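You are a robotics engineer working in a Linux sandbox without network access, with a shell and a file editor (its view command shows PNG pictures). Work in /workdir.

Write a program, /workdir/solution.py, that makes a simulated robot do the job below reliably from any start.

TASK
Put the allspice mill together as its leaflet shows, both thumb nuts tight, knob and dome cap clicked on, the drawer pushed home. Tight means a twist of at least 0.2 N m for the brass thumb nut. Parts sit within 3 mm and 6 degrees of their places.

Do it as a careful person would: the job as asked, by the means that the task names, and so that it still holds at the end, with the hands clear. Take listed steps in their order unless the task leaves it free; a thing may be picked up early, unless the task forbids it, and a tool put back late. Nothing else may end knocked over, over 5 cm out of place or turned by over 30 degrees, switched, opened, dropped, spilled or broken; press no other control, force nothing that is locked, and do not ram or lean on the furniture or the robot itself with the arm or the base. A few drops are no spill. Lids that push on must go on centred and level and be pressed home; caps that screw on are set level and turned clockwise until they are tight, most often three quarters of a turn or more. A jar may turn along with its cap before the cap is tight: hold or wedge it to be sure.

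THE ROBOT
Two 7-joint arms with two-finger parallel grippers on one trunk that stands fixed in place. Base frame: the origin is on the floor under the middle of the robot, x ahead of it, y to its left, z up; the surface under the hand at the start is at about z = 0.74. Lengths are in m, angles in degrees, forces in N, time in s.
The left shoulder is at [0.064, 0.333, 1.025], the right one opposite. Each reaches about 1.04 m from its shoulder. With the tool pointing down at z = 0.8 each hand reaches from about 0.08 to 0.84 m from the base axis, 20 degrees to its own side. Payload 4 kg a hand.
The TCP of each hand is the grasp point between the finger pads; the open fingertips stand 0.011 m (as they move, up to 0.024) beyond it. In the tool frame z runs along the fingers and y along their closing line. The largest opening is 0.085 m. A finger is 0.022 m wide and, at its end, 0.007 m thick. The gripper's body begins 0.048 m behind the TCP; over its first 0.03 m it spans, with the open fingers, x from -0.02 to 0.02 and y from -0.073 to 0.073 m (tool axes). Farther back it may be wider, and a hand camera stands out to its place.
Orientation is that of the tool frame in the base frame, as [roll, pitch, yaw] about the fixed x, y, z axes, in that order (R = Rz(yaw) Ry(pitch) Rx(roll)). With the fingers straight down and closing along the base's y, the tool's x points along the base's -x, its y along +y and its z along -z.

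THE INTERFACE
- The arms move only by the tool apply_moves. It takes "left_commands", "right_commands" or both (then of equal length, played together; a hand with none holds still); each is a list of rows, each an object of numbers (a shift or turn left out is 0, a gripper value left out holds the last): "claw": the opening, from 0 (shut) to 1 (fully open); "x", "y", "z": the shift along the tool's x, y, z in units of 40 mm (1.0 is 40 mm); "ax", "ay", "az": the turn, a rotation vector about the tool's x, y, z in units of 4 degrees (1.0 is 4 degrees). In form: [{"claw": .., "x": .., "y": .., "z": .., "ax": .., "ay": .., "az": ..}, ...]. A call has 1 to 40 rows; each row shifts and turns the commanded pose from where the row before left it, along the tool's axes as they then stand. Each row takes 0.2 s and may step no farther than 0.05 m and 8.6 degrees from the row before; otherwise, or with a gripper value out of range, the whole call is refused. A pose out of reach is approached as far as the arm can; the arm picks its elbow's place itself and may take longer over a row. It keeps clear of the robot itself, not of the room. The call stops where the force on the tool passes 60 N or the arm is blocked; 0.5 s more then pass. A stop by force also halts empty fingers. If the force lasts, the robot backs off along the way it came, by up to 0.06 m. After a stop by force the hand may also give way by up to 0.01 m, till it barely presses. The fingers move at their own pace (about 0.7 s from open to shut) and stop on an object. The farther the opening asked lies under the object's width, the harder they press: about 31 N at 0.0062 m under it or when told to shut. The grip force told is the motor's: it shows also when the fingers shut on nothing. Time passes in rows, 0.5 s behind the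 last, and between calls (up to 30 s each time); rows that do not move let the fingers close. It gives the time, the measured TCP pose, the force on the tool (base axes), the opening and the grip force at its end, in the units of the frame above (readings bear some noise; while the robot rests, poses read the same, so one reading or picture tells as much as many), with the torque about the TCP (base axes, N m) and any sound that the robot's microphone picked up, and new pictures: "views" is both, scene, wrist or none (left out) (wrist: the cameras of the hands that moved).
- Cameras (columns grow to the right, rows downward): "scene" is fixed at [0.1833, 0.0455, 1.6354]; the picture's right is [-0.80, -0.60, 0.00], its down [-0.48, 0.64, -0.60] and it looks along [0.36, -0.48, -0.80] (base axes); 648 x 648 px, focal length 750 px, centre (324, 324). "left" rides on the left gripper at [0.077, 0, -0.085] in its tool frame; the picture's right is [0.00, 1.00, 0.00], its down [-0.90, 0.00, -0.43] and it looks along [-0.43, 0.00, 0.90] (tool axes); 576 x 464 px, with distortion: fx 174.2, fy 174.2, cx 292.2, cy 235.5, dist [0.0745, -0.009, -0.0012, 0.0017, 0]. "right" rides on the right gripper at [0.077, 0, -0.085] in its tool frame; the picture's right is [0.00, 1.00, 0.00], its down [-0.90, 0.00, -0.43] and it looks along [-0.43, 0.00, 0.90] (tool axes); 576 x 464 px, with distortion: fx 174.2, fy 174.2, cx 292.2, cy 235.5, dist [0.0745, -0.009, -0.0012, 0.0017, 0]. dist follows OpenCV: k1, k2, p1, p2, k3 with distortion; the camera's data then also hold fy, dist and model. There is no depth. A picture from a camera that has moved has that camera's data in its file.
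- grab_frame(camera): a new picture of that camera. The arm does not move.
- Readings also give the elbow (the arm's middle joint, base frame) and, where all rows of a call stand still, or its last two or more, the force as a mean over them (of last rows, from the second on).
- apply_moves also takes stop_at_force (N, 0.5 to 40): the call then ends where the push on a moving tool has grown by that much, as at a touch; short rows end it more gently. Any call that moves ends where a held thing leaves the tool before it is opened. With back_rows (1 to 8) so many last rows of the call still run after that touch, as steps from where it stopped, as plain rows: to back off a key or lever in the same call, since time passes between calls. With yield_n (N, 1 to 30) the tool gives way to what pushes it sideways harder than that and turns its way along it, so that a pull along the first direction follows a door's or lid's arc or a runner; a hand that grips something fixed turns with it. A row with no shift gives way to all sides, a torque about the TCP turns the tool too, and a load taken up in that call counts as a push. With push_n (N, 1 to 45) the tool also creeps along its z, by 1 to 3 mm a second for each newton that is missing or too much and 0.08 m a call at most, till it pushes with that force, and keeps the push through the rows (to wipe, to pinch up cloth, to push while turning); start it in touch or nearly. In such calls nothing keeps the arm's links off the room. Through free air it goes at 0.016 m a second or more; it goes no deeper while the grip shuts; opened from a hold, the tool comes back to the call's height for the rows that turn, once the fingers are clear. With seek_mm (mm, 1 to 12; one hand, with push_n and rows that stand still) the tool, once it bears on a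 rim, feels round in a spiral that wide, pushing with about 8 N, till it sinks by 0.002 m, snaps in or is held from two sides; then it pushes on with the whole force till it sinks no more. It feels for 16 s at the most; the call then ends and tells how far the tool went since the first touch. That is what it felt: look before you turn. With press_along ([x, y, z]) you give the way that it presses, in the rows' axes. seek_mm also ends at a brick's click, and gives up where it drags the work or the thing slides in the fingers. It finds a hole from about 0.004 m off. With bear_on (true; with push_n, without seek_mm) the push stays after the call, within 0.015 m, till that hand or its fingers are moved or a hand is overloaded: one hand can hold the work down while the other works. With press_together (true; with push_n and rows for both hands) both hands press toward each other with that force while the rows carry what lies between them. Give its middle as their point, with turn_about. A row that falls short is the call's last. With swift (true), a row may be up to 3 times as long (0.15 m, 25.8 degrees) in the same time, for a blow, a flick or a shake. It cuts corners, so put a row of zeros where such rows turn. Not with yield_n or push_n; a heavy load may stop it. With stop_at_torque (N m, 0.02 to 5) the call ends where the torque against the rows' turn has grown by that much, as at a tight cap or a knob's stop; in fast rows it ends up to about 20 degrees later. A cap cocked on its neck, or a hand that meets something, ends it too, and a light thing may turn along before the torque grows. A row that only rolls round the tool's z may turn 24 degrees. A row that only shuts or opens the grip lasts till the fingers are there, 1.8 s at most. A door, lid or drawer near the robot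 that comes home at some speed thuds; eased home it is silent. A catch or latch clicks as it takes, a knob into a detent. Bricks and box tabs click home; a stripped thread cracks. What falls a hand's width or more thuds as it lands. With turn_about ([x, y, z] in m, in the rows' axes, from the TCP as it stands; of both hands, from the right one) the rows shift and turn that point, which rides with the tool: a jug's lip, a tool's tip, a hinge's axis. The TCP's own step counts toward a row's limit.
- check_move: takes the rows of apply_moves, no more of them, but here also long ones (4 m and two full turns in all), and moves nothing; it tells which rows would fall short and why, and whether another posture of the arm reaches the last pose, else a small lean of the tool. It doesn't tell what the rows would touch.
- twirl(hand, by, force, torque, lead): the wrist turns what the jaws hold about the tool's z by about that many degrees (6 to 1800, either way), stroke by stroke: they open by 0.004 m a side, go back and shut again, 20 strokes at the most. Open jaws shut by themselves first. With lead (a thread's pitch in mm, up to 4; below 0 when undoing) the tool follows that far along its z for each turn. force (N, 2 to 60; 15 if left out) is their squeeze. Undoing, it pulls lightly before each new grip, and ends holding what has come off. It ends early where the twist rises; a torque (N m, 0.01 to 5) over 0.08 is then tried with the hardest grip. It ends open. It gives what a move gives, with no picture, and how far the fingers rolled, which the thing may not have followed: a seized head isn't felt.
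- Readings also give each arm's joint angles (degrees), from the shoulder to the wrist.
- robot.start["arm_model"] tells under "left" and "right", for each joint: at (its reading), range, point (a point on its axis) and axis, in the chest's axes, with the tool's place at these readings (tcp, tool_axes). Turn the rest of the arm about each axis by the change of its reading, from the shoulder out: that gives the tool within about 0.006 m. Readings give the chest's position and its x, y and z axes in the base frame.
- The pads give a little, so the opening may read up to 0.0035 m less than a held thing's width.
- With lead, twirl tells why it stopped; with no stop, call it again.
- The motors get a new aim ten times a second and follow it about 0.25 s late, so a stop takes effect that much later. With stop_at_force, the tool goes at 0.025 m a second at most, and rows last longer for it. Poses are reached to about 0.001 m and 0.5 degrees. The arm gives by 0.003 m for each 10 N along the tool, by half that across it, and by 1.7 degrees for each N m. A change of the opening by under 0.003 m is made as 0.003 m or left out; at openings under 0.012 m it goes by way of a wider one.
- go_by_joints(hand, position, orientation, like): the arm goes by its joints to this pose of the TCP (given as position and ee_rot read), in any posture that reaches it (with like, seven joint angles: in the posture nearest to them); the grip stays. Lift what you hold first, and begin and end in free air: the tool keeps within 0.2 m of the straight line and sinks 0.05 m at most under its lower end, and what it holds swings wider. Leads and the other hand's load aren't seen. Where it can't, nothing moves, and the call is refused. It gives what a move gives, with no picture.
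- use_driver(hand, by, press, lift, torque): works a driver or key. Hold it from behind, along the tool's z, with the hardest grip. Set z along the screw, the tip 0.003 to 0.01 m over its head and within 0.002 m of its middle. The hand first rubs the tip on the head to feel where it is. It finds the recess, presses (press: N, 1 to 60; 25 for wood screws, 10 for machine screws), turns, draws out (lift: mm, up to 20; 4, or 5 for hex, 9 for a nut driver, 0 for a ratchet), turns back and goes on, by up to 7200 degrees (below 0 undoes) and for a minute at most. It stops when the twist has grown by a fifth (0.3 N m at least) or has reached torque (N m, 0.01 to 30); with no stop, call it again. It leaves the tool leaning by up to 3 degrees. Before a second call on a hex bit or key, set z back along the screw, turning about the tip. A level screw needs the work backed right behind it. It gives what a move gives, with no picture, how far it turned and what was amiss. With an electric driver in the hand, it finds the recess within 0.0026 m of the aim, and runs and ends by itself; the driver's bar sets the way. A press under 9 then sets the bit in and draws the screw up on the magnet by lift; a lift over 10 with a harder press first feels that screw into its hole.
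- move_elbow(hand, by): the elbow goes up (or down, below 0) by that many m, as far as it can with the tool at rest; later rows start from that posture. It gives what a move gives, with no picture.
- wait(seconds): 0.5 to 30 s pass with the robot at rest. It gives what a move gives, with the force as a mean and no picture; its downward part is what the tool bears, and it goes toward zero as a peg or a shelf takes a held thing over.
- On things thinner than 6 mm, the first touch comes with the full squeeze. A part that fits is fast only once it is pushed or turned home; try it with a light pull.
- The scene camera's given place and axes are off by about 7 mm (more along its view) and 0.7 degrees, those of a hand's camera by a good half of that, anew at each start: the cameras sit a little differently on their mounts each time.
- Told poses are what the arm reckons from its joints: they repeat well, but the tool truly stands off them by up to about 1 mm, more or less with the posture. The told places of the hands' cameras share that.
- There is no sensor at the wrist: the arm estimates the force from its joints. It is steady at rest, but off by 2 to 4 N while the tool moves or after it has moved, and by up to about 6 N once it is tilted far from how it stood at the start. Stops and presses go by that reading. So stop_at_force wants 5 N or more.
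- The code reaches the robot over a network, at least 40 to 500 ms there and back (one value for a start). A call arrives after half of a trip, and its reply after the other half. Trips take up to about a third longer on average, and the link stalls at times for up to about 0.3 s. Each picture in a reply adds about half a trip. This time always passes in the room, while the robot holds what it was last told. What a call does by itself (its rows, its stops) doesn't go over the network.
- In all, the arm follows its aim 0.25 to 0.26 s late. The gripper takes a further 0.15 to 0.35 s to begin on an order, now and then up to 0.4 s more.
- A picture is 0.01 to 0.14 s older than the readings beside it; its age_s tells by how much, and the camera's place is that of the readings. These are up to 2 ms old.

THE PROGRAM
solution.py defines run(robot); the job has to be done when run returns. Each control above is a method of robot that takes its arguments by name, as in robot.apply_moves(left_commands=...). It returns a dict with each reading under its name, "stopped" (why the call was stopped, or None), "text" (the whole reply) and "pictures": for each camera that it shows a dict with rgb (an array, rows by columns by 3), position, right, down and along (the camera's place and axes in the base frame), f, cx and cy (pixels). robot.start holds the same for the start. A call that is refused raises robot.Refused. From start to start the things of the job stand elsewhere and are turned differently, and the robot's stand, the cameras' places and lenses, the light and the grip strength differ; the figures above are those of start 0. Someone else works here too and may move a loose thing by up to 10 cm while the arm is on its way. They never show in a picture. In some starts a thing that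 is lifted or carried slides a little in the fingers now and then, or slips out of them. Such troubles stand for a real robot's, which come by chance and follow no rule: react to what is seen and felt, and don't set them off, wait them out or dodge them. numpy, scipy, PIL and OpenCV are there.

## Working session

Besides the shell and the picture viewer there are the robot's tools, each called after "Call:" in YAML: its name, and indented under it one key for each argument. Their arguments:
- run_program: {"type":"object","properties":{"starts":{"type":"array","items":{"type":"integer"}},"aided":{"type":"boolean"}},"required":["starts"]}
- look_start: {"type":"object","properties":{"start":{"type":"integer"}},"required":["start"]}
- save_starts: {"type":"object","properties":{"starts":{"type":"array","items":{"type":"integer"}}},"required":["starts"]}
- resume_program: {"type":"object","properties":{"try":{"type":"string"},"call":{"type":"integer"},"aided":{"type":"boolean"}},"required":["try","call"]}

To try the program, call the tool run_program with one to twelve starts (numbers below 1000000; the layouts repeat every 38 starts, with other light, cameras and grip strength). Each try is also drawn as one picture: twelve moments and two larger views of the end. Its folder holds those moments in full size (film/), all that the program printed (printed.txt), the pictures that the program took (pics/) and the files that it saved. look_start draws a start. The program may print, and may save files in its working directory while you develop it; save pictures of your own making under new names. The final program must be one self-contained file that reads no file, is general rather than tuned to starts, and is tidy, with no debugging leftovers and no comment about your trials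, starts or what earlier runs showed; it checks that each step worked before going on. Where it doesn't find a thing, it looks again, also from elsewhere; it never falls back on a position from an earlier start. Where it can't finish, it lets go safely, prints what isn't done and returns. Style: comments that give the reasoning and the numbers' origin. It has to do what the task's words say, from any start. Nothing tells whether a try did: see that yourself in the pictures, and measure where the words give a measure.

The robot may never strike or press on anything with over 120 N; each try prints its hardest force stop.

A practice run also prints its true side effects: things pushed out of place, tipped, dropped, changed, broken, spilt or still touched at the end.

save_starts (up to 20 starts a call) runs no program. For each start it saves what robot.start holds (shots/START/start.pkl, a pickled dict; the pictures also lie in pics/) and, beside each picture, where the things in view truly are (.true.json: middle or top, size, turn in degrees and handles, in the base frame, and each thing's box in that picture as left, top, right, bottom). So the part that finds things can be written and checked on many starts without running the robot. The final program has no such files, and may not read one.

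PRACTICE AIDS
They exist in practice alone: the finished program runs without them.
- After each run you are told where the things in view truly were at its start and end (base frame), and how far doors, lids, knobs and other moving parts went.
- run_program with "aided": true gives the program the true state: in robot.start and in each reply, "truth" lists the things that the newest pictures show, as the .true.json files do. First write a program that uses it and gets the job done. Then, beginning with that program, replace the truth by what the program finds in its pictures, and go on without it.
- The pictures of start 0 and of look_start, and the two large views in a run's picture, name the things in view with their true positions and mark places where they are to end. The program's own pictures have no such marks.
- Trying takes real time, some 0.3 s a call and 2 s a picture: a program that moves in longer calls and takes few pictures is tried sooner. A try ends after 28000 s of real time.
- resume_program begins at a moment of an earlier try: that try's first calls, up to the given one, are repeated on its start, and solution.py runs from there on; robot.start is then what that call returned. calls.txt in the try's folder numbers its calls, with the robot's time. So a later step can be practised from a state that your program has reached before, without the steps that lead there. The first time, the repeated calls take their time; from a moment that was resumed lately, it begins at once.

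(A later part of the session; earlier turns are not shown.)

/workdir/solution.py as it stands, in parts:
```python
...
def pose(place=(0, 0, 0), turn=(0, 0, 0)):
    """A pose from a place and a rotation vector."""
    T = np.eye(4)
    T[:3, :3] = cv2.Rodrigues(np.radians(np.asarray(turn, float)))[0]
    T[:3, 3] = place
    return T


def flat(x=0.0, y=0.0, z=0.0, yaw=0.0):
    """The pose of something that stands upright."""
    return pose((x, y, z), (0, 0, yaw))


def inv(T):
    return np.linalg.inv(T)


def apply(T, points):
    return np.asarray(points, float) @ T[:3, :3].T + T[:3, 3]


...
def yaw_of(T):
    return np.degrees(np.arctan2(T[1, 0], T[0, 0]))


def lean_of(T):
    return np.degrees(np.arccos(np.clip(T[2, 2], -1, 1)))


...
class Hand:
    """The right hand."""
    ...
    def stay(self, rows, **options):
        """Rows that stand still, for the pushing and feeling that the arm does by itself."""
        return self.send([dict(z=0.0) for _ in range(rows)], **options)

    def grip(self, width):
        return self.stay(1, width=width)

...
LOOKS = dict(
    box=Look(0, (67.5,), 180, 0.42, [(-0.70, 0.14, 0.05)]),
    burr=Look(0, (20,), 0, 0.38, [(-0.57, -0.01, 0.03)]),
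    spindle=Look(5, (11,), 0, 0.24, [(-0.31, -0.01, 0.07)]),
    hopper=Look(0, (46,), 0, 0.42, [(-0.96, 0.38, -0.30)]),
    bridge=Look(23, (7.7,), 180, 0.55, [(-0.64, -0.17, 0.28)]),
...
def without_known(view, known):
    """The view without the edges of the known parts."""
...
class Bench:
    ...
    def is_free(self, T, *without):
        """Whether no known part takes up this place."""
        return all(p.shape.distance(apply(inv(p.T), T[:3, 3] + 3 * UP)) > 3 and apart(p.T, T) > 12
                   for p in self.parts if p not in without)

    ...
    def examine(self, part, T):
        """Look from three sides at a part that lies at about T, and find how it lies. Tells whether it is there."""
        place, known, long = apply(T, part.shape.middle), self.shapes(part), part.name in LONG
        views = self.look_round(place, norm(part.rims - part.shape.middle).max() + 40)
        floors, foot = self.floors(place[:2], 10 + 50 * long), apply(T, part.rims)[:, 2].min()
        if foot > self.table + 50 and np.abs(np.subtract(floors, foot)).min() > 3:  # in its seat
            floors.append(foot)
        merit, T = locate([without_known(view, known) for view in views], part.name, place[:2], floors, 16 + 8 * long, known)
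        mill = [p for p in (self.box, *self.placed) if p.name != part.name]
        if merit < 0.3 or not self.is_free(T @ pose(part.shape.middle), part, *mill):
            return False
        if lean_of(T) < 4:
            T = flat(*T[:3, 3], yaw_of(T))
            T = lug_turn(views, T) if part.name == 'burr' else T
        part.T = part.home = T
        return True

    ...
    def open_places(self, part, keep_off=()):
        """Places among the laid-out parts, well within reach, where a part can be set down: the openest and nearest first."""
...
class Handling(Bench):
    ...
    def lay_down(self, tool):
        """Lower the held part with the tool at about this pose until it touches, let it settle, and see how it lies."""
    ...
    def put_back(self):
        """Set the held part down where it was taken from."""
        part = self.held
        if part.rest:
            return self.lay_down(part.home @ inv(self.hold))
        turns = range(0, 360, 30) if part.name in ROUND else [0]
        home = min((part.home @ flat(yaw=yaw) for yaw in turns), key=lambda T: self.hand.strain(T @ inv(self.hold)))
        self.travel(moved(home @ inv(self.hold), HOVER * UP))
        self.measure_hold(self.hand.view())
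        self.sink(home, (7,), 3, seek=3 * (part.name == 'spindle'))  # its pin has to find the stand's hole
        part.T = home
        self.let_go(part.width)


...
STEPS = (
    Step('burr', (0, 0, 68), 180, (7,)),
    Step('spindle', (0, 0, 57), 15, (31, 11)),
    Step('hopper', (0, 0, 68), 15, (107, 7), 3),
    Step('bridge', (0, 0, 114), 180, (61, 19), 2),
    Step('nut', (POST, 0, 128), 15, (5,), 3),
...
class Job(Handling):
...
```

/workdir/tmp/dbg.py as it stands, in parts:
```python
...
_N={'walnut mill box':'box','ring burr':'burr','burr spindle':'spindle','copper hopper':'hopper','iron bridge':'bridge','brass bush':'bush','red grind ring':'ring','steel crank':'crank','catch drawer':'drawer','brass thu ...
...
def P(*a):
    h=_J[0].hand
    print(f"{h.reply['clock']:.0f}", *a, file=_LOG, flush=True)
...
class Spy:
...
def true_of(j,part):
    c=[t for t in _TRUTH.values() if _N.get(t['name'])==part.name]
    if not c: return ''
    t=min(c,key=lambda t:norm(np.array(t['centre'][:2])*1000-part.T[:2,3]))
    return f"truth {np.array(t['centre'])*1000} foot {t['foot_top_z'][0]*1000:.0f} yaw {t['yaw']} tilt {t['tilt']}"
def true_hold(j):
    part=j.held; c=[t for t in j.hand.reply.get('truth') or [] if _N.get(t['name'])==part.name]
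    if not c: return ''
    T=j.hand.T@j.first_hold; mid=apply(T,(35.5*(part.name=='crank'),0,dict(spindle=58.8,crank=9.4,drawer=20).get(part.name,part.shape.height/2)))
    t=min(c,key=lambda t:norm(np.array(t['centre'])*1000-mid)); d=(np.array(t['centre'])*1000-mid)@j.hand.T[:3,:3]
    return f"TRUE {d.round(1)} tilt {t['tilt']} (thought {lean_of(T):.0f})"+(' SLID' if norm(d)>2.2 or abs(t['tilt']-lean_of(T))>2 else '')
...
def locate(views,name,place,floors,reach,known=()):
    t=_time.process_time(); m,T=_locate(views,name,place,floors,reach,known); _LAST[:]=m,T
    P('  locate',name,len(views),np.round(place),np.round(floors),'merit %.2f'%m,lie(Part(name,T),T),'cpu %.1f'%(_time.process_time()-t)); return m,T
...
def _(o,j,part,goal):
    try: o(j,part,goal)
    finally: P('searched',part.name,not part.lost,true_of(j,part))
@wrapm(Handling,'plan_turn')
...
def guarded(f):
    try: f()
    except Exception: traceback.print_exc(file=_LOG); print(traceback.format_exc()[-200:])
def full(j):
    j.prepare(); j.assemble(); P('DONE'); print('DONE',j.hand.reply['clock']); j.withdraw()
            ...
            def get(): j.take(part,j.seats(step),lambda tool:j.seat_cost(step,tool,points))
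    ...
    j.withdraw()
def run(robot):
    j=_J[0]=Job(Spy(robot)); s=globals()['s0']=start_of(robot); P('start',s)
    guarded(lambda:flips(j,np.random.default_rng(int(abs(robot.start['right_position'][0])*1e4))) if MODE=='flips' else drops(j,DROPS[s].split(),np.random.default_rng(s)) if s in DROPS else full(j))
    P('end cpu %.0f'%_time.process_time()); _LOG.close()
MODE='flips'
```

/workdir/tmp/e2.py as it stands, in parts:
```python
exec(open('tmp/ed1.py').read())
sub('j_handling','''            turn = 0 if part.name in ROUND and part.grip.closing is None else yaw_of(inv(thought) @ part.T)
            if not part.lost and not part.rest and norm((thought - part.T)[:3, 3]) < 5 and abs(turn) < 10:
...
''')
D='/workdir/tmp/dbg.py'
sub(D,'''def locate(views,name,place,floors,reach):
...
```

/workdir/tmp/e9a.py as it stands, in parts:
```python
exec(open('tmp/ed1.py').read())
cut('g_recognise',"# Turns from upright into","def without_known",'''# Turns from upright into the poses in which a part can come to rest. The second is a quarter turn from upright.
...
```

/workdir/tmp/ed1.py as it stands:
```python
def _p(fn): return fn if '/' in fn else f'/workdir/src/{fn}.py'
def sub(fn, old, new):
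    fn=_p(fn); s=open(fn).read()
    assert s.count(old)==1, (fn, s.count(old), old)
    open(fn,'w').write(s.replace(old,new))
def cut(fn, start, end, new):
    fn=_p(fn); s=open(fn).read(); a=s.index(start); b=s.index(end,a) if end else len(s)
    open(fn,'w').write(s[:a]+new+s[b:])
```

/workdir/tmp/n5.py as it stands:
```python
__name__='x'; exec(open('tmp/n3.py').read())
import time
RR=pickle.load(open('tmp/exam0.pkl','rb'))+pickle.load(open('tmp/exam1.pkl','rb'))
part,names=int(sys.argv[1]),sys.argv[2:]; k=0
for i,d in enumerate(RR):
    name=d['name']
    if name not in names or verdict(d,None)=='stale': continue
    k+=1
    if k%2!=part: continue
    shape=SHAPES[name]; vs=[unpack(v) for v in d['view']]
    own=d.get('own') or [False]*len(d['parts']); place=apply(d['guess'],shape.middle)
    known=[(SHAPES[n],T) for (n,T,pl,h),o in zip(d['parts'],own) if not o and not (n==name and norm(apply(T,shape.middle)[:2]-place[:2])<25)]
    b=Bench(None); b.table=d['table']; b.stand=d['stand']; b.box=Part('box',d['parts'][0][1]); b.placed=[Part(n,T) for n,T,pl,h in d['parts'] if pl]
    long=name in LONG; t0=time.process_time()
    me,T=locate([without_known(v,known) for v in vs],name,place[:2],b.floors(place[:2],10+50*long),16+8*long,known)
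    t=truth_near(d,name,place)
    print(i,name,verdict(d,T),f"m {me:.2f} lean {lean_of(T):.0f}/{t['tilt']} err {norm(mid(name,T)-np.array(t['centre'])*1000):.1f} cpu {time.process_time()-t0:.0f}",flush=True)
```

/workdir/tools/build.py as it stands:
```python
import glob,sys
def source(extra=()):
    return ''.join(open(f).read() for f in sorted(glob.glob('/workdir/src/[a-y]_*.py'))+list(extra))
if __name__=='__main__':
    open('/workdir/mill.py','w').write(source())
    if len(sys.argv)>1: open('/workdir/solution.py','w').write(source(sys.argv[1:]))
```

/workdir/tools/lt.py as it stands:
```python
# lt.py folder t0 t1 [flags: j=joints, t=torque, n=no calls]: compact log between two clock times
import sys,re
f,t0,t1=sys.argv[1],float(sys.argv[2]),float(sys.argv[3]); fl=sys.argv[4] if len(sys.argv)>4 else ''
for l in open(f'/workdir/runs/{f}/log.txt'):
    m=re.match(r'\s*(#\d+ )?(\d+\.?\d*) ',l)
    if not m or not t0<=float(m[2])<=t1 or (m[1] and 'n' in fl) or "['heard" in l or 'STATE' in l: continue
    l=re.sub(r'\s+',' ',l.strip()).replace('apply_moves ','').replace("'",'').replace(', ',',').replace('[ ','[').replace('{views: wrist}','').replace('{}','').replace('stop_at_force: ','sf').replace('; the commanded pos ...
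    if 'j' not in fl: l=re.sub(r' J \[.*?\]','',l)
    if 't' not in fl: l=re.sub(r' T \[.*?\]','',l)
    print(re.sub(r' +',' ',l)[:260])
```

```bash
cd /workdir; export OMP_NUM_THREADS=1 OPENBLAS_NUM_THREADS=1; (timeout 570 python3 tmp/n5.py 0 nut bush cap knob ring hopper crank spindle & timeout 570 python3 tmp/n5.py 1 nut bush cap knob ring hopper crank spindle; wait) > tmp/n5.out 2>&1; grep -c ok tmp/n5.out; grep -v " ok " tmp/n5.out | sort -k2,2 -k1,1n | paste - -; grep -E "(spindle|crank) ok" tmp/n5.out | sort -k2,2 -k1,1n | cut -d' ' -f1,2,5,7,9,11 | paste - - - -
```

```text
165
8 bush absent m 0.18 lean 91/0 err 530.1 cpu 1	13 bush absent m 0.20 lean 93/90 err 37.4 cpu 2
15 bush absent m 0.11 lean 89/90 err 308.7 cpu 1	16 bush absent m 0.18 lean 94/90 err 37.5 cpu 2
17 bush absent m 0.18 lean 94/90 err 37.8 cpu 2	19 bush absent m 0.11 lean 87/90 err 301.7 cpu 1
20 bush absent m 0.18 lean 93/90 err 36.8 cpu 2	22 bush absent m 0.17 lean 92/90 err 36.2 cpu 2
67 bush wrong m 0.31 lean 180/90 err 3.7 cpu 1	68 bush wrong m 0.33 lean 180/90 err 3.4 cpu 1
2 cap absent m 0.15 lean 0/90 err 79.0 cpu 1	95 hopper absent m 0.00 lean 0/0 err 56.2 cpu 1
96 hopper wrong m 0.17 lean 90/0 err 14.6 cpu 1	11 nut absent m 0.18 lean 90/0 err 199.9 cpu 1
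12 nut absent m 0.28 lean 87/0 err 206.8 cpu 2	140 nut absent m 0.00 lean 0/0 err 83.2 cpu 1
7 ring absent m 0.14 lean 0/0 err 256.0 cpu 1	190 ring absent m 0.12 lean 91/0 err 94.9 cpu 1
28 crank 0.59 1/0 1.0 18	36 crank 0.49 87/90 0.9 18	37 crank 0.53 91/90 0.1 17	43 crank 0.55 5/0 1.1 18
54 crank 0.50 3/0 1.4 18	72 crank 0.55 1/0 0.4 37	90 crank 0.51 2/0 1.1 18	120 crank 0.56 1/0 1.2 17
127 crank 0.59 1/0 0.6 18	138 crank 0.53 89/90 0.9 17	150 crank 0.60 2/0 0.5 17	173 crank 0.52 2/0 0.5 17
197 crank 0.55 1/0 1.0 16	230 crank 0.57 1/0 1.0 17	241 crank 0.55 176/176 0.9 17	10 spindle 0.35 53/54 0.9 22
23 spindle 0.36 51/52 0.5 19	24 spindle 0.36 51/52 0.3 19	25 spindle 0.36 51/52 0.5 19	26 spindle 0.36 51/52 0.5 17
44 spindle 0.41 0/0 1.0 12	47 spindle 0.39 96/100 2.7 14	48 spindle 0.44 100/100 0.9 15	49 spindle 0.44 100/100 0.8 15
50 spindle 0.43 96/95 1.7 8	51 spindle 0.39 96/95 1.9 8	52 spindle 0.39 96/95 2.0 8	58 spindle 0.41 0/0 2.2 12
86 spindle 0.39 97/97 0.5 15	87 spindle 0.42 96/95 1.4 8	94 spindle 0.46 95/95 0.3 17	114 spindle 0.44 95/95 1.0 9
135 spindle 0.42 95/95 1.2 93	139 spindle 0.53 96/95 0.9 8	151 spindle 0.32 95/95 3.2 7	177 spindle 0.42 96/95 0.5 45
195 spindle 0.48 95/95 0.6 7	224 spindle 0.43 96/95 0.8 8	236 spindle 0.53 95/95 0.9 8	
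```

```bash
cd /workdir; export OMP_NUM_THREADS=1 OPENBLAS_NUM_THREADS=1; cat > tmp/n6.py <<'E'
exec(open('tools/rp.py').read())
import itertools
for s in (20,28,34,35):
    fs=sorted(glob.glob(f'runs/028_start{s}/pics/*_right.png')); print(s,len(fs),len(glob.glob(f'runs/028_start{s}/pics/*')))
    print(open(f'runs/028_start{s}/printed.txt').read()[-300:])
E
python3 tmp/n6.py; ls runs/028_start20 | head -20; tail -5 runs/028_start34/calls.txt | cut -c1-300; python3 tools/lt.py 028_start34 335 470 | cut -c1-220 | tail -40
```

```text
20 126 256

28 79 162

34 76 156

35 86 176

bench.pkl
calls.txt
film
film.png
first.pkl
log.txt
pics
printed.txt
solution.py
views.pkl
z000_spot_spindle.jpg
z001_exam_spindle.jpg
z002_exam_spindle.jpg
z003_spot_hopper.jpg
z004_exam_hopper.jpg
z005_exam_hopper.jpg
z006_exam_hopper.jpg
z007_exam_hopper.jpg
z008_exam_hopper.jpg
z009_exam_hopper.jpg
170 573.4 s apply_moves
171 578.5 s apply_moves
172 583.0 s apply_moves
173 587.6 s apply_moves
174 592.4 s apply_moves
347 spot spindle True merit 0.52 moved [-0.27 0.59] 0.0 tool yaw 105 tilt 0
#105 350.2 n=12 {sf6} -> [715.3 -199. 854. ] [179.8,0.0,-75.1] F [0.0,1.8,2.1] w 0.0213 0.0
#106 352.0 n=5 {sf6} -> [714.9 -199.3 840.2] [-180.0,-0.4,-74.6] F [-2.2,-0.1,0.3] w 0.0213 0.1
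#107 353.6 n=1 claw=0 -> [714.9 -199.1 839.8] [-180.0,-0.4,-74.6] F [-2.13,-0.13,0.23] w 0.008 43.7
#108 359.6 n=26 -> [565.6 -199. 914.4] [-179.6,34.7,65.6] F [0.95,-0.39,0.74] w 0.008 44.1
#109 361.3 n=1 claw=85 -> [565.1 -199.7 914.9] [179.9,34.7,65.6] F [2.1,-0.41,0.82] w 0.0851 0.0
#110 364.5 n=12 -> [565.1 -199.7 914.9] [179.9,34.7,65.6] F [2.67,-0.59,1.64] w 0.0851 0.2
#111 366.4 n=5 claw=85 -> [565.8 -199.8 990.9] [-179.9,0.3,65.8] F [0.9,2.1,0.4] w 0.0851 0.1
#112 369.5 n=11 claw=85 -> [717.9 -194.8 902.7] [179.9,0.0,110.9] F [-0.48,-0.04,2.29] w 0.0851 0.0
#113 374.1 n=18 claw=85 -> [731.1 -202.3 902.4] [-179.7,0.0,11.4] F [-0.1,-0.16,0.68] w 0.0851 0.1
#114 378.6 n=18 claw=85 -> [720.9 -213.6 902.4] [180.0,-0.1,-88.8] F [-0.44,1.11,2.39] w 0.0851 0.1
379 locate spindle 3 [721. -204.] [740. 756.] merit 0.31 mid [741.4 -210.7 748.2] lean 95 axis 90 yaw 90 cpu 9.5
379 examine spindle True rest 1 truth [715. -200. 804.] foot 745 yaw -90.0 tilt 0
379 plan nut cost 1.3 pick [707. -694. 766.] [-90. 35.] put [616. -669. 763.] [149. -55.] cpu 0.7
#115 396.7 n=29 claw=39 -> [706.7 -694.2 821.5] [-179.6,35.0,90.1] F [1.88,2.54,0.38] w 0.0388 0.0
#116 399.2 n=11 {sf6} -> [706.8 -693.7 796.5] [179.5,35.0,89.6] F [-2.4,0.5,1.9] w 0.0388 0.0 stopped in row 9: the force on the tool changed by as much as was asked; the commanded pose now lies on the rows line,as far a
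#117 401.0 n=5 {sf6} -> [707.5 -693.9 781.1] [179.5,35.0,89.6] F [1.2,0.9,2.7] w 0.0388 0.1
#118 402.8 n=5 {sf6} -> [707. -694.1 766.3] [-179.9,35.1,90.2] F [2.0,1.6,1.3] w 0.0388 0.0
#119 404.3 n=1 claw=16 -> [706.9 -694.1 766.3] [180.0,35.1,90.2] F [2.22,1.7,1.27] w 0.0255 38.0
#120 410.6 n=25 -> [615.7 -669.1 788.1] [-179.5,-54.9,-31.2] F [-1.0,2.2,-1.0] w 0.0255 37.8
#121 412.6 n=8 {sf6} -> [616.4 -669.4 776.5] [179.4,-54.9,-30.9] F [-0.9,4.1,2.2] w 0.0255 37.9 stopped in row 6: the force on the tool changed by as much as was asked; the commanded pose now lies on the rows line,as far
#122 414.2 n=6 {sf6} -> [616.1 -669.3 776.3] [178.9,-55.4,-30.5] F [0.5,3.5,0.0] w 0.0255 37.7 stopped in row 4: the force on the tool changed by as much as was asked; the commanded pose now lies on the rows line,as far 
#123 415.5 n=1 claw=39 -> [616.1 -669.4 776.3] [-180.0,-55.0,-31.4] F [0.42,3.44,-0.18] w 0.0391 0.2
#124 416.7 n=2 -> [614.9 -668.9 830.6] [179.9,-55.0,-31.4] F [1.0,1.2,-3.2] w 0.0391 0.1
#125 421.8 n=20 claw=85 -> [674.8 -704.4 802.4] [-179.8,-0.3,-130.2] F [-0.7,2.0,1.0] w 0.0851 0.2
#126 423.9 n=6 -> [599.3 -659.4 1069.5] [-179.7,-0.2,-130.2] F [-0.6,0.9,-2.3] w 0.0851 0.0
#127 436.1 go_by_joints n=0 {hand: right,position: [0.48,-0.33467504,1.0699603091168628],orientation: [180,0,0],like: [0,17,0,85,0,78,0]} -> [480.3 -334.9 1069.6] [-179.9,-0.1,0.0] F [1.7,2.1,1.7] w 0.0851 0.1
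#128 441.3 n=22 claw=85 -> [674.4 -704.1 803.1] [-180.0,-0.2,-130.4] F [0.6,0.6,-0.7] w 0.0851 0.0
#129 446.0 n=18 claw=85 -> [678.4 -695.9 800.7] [-180.0,0.0,-30.2] F [-0.4,1.2,1.6] w 0.0851 0.0
#130 450.5 n=18 claw=85 -> [684.3 -687.7 802.5] [179.8,-0.2,69.8] F [-0.8,-0.6,2.0] w 0.0851 0.0
450 locate nut 3 [701. -708.] [740.] merit 0.03 mid [716. -709.3 752.9] lean 90 axis -157 yaw 21 cpu 0.6
450 examine nut False rest 1 truth [707. -704. 747.] foot 740 yaw 19.0 tilt 0
450 EXPECT nut mid [707. -704. 747.] lean 91 axis 149 yaw -121 GOT mid [707. -704. 747.] lean 91 axis 149 yaw -121 true tilt 0
#131 457.6 n=26 claw=70 -> [467.4 -188.9 854.8] [179.7,-0.3,-90.2] F [-0.5,-0.06,0.3] w 0.0699 0.0
458 spot hopper True merit 0.78 moved [0.24 -0.11] 0.0 tool yaw 90 tilt -0
#132 460.7 n=11 {sf6} -> [466.2 -188.7 814.3] [180.0,0.1,-90.1] F [1.0,0.0,2.1] w 0.0699 0.0
#133 462.5 n=5 {sf6} -> [465.8 -188.3 799.9] [180.0,0.1,-89.6] F [0.6,1.7,2.2] w 0.0699 0.2
#134 463.9 n=1 claw=47 -> [465.9 -188.4 800. ] [180.0,0.1,-89.6] F [0.89,1.63,2.01] w 0.0562 38.3
#135 468.2 n=18 -> [466.4 -188.7 888.7] [179.9,34.9,-15.1] F [0.53,-0.38,0.14] w 0.0562 38.3
#136 469.6 n=1 claw=85 -> [466.4 -188.7 888.8] [179.9,34.9,-15.1] F [0.33,-0.76,0.7] w 0.0851 0.0 heard: thud
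```

View /workdir/runs/028_start34/film.png

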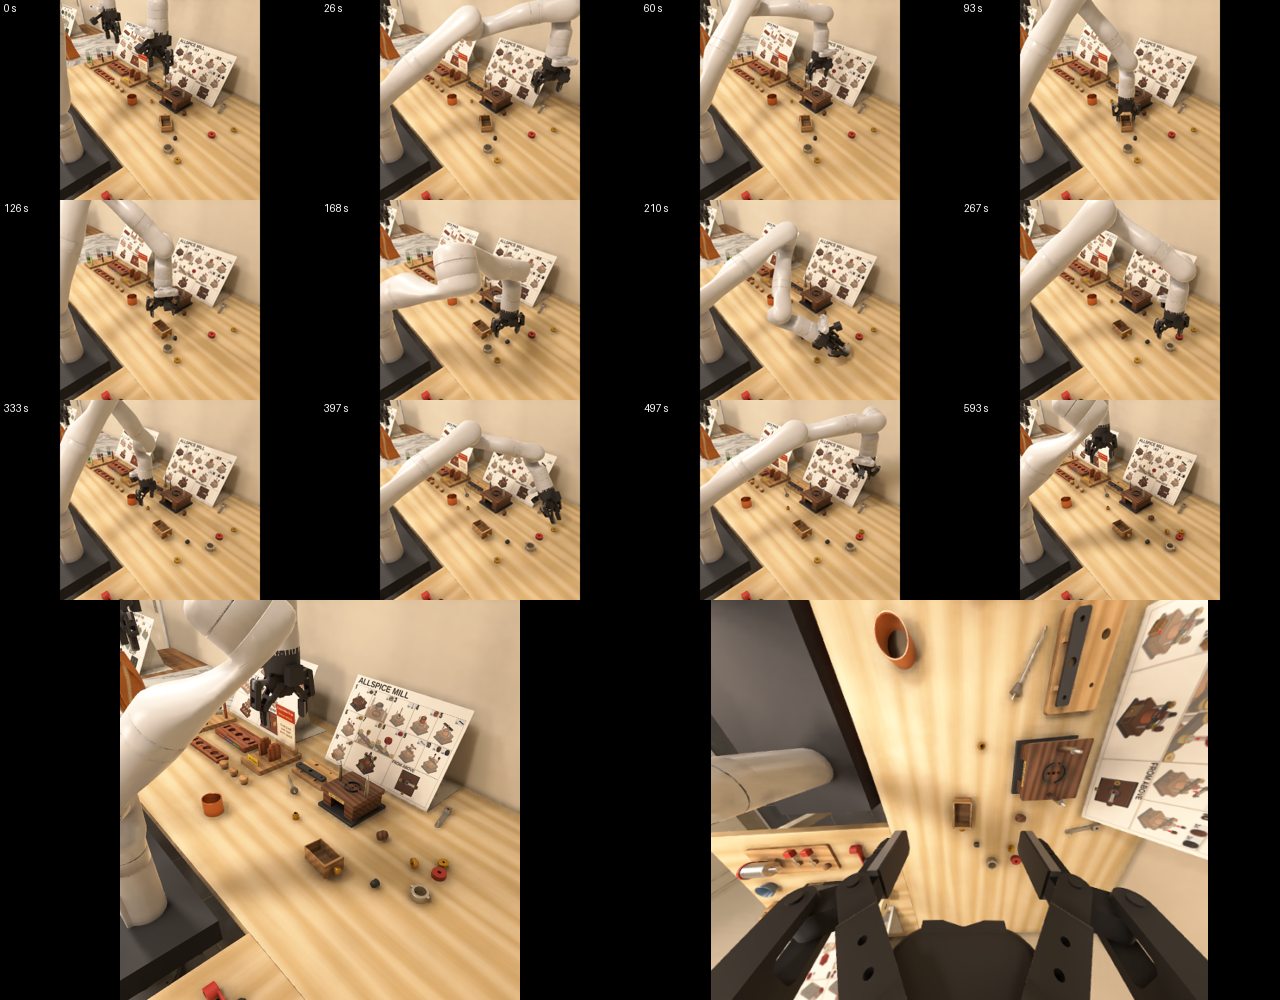

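```bash
cd /workdir; export OMP_NUM_THREADS=1 OPENBLAS_NUM_THREADS=1; cat > tmp/e9b.py <<'E'
exec(open('tmp/ed1.py').read())
sub('i_bench','''        merit, T = locate([without_known(view, known) for view in views], part.name, place[:2], floors, 16 + 8 * long, known)
        mill = [p for p in (self.box, *self.placed) if p.name != part.name]
        if merit < 0.3 or not self.is_free(T @ pose(part.shape.middle), part, *mill):
            return False
        if lean_of(T) < 4:
''','''        views, reach = [without_known(view, known) for view in views], 16 + 8 * long
        merit, T = locate(views, part.name, place[:2], floors, reach, known)
        found = apply(T, part.shape.middle)[:2]
        if np.abs(found - place[:2]).max() > reach - 4:  # at the edge of the search, a wrong pose may match best
            merit, T = locate(views, part.name, found, floors, reach, known)
        mill = [p for p in (self.box, *self.placed) if p.name != part.name]
        if merit < max(0.65 * LOOKS[part.name].least, 0.27) or not self.is_free(T @ pose(part.shape.middle), part, *mill):
            return False
        if lean_of(T) < 5:
''')
sub('j_handling','''        """Set the held part down where it was taken from."""
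        part = self.held
        if part.rest:
            return self.lay_down(part.home @ inv(self.hold))
''','''        """Set the held part down where it was taken from, or in the open if it lay on something."""
        part = self.held
        if part.rest:
            return self.lay_down(part.home @ inv(self.hold))
        if part.name != 'spindle' and (lean_of(part.home) > 4 or part.home[2, 3] > self.table + 2):
            part.home = flat(*self.open_places(part)[0], self.table, yaw_of(part.T))
''')
sub('/workdir/tmp/dbg.py',"def run(robot):\n",'''def slips(j,rng,plan):
    """The full job; the parts in the plan leave the fingers 0.8 to 4.5 s after they are lifted."""
    grasp,send,armed=Handling.grasp,Hand.send,[]
    def grasping(s,part,G,width):
        grasp(s,part,G,width); armed.clear()
        if part.name in plan and s.placed_count==len(s.placed): plan.remove(part.name); armed[:]=[rng.uniform(0.8,4.5)+rng.choice([0,0,1.5])]
    def sending(h,rows,width=None,**k):
        if not(armed and j.held): return send(h,rows,width,**k)
        if armed[0]>0.2*len(rows)+0.4:
            t=h.reply['clock']; r=send(h,rows,width,**k); armed[0]-=h.reply['clock']-t; return r
        i=min(max(int(armed[0]/0.2),0),len(rows)-1); armed.clear(); part=j.held
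        rows=rows[:i+3]; rows[max(i-2,0)]['claw']=min((part.width+14)/85,1); send(h,rows)
        P('DROP',part.name,'row',i,'from (box frame)',(inv(j.box.T)@h.T@j.hold)[:3,3].round()); h.stay(5); h.grip(0); return False
    place=Job.place
    def placing(s,step): s.placed_count=len(s.placed); return place(s,step)
    j.placed_count=-1; Handling.grasp,Hand.send,Job.place=grasping,sending,placing
    P('PLAN',plan); full(j)
def run(robot):
''')
cut('/workdir/tmp/dbg.py',"    guarded(lambda:flips","    P('end cpu",'''    rng=np.random.default_rng(int(abs(robot.start['right_position'][0])*1e4+abs(robot.start['right_position'][1])*1e7)+SEED)
    plan=[str(n) for n in rng.permutation([s.name for s in STEPS])[:COUNT]]
    guarded(lambda:slips(j,rng,plan) if MODE=='slips' else full(j))
''')
sub('/workdir/tmp/dbg.py',"MODE='flips'\n","MODE='slips'; SEED=0; COUNT=5; _LIMIT[0]=2100\n")
sub('/workdir/tmp/dbg.py',"    try: o(j,part,goal)\n    finally: P('searched',part.name,not part.lost,true_of(j,part))","    try: o(j,part,goal)\n    finally: P('searched',part.name,not part.lost,true_of(j,part),'in box frame',in_box(j,part))")
sub('/workdir/tmp/dbg.py',"def true_hold(j):",'''def in_box(j,part):
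    return [(apply(inv(j.box.T),np.array(t['centre'])*1000).round().tolist(),t['tilt']) for t in _TRUTH.values() if _N.get(t['name'])==part.name]
def true_hold(j):''')
E
python3 tmp/e9b.py; python3 tools/build.py; timeout 500 python3 tmp/mock.py 260 2>&1 | tail -3; cat tmp/mock.py | head -50; python3 tools/build.py tmp/dbg.py; tail -8 solution.py
```

```text
solution.TimeUp

maxrss MB 221.16015625
import sys,os,pickle; sys.path.insert(0,'/workdir'); os.makedirs('/tmp/mock',exist_ok=True); os.chdir('/tmp/mock')
import solution as S, numpy as np
from solution import *
L=pickle.load(open('/workdir/runs/013_start8/log.pkl','rb'))
class R:
    class Refused(Exception): pass
    def __init__(s):
        s.start=pickle.load(open('/workdir/shots/8/start.pkl','rb')); s.T=read_pose(s.start,'right'); s.w=85; s.t=0; s.j7=-150
    def rep(s):
        return dict({'right_joint angles':[0,20,0,90,0,70,s.j7]},clock=s.t,right_position=s.T[:3,3]/1000,right_ee_rot=Rotation.from_matrix(s.T[:3,:3]).as_euler('xyz',degrees=True),right_ft_force=[0,0,0],right_wrist_torque=[0,0,0],right_width=s.w/1000,stopped=None,text='heard: snap',truth=L[int(s.t)%len(L)][1].get('truth'))
    def apply_moves(s,right_commands=(),**k):
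        assert len(right_commands)<=40
        for r in right_commands:
            sh=np.array([r.get(a,0) for a in 'xyz'])*40; tu=np.array([r.get('a'+a,0) for a in 'xyz'])*4
            assert norm(sh)<=50 and (norm(tu)<=8.6 or norm(tu[:2])+norm(sh)<1e-6 and norm(tu)<=24),(sh,tu)
            s.T=s.T@pose(sh,tu); s.t+=.2; s.j7-=tu[2]
            if 'claw' in r: w=r['claw']*85; s.w=(w+9 if w else 6) if w<s.w-10 and w<60 and len(right_commands)==1 else w
        s.t+=.8
        return s.rep()
    def grab_frame(s,**k): return {}
n=[0]
def view(h):
    i=n[0]; n[0]+=1
    r=L[[0,1,2,3,4,5,6,7,9,10,11,12,13,14,15,16,16,16,16,16,17,18,19][i]][1] if i<23 else min(L,key=lambda l:apart(read_pose(l[1],'right'),h.T))[1]
    v=View(r['pictures']['right'],85,h.mount); h.biases.append(np.zeros(3))
    if i>=23: v.tool=h.T
    return v
Hand.view=view
Bench.spot=lambda *a:True
Bench.check_hold=lambda *a:None
_h=Job.measure_hold
def mh(j,v): H=j.hold; _h(j,v); j.hold=H
Job.measure_hold=mh
_b=Job.measure_box
def mb(j,v): B=j.box.T; _b(j,v); j.shift_mill(B); return 1
Job.measure_box=mb
_p=Job.measure_part
def mp(j,p,v): T=p.T; _p(j,p,v); p.T=T; return 1
Job.measure_part=mp
S._LIMIT[0]=int(sys.argv[1])
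if sys.argv[2:]: S.DROPS[8]=sys.argv[2]
S.fit_upright0=S.fit_upright
S.fit_upright=lambda o,T,r,t=0:(T,1) if r==25 else S.fit_upright0(o,T,r,t)
S.run(R())
import resource; print('maxrss MB',resource.getrusage(resource.RUSAGE_SELF).ru_maxrss/1024)
    P('PLAN',plan); full(j)
def run(robot):
    j=_J[0]=Job(Spy(robot)); s=globals()['s0']=start_of(robot); P('start',s)
    rng=np.random.default_rng(int(abs(robot.start['right_position'][0])*1e4+abs(robot.start['right_position'][1])*1e7)+SEED)
    plan=[str(n) for n in rng.permutation([s.name for s in STEPS])[:COUNT]]
    guarded(lambda:slips(j,rng,plan) if MODE=='slips' else full(j))
    P('end cpu %.0f'%_time.process_time()); _LOG.close()
MODE='slips'; SEED=0; COUNT=5; _LIMIT[0]=2100
```

```bash
cd /workdir; export OMP_NUM_THREADS=1 OPENBLAS_NUM_THREADS=1; timeout 300 python3 tmp/mock.py 200 2>&1 | tail -3; grep -aE "PLAN|DROP|Error" /tmp/mock/log.txt | head
```

```text
solution.TimeUp

maxrss MB 222.6484375
0 PLAN ['spindle', 'knob', 'crank', 'cap', 'nut']
94 DROP spindle row 6 from (box frame) [-84.  21. 147.]
193 DROP nut row 11 from (box frame) [ 52.   0. 158.]
    P('PLAN',plan); full(j)
```

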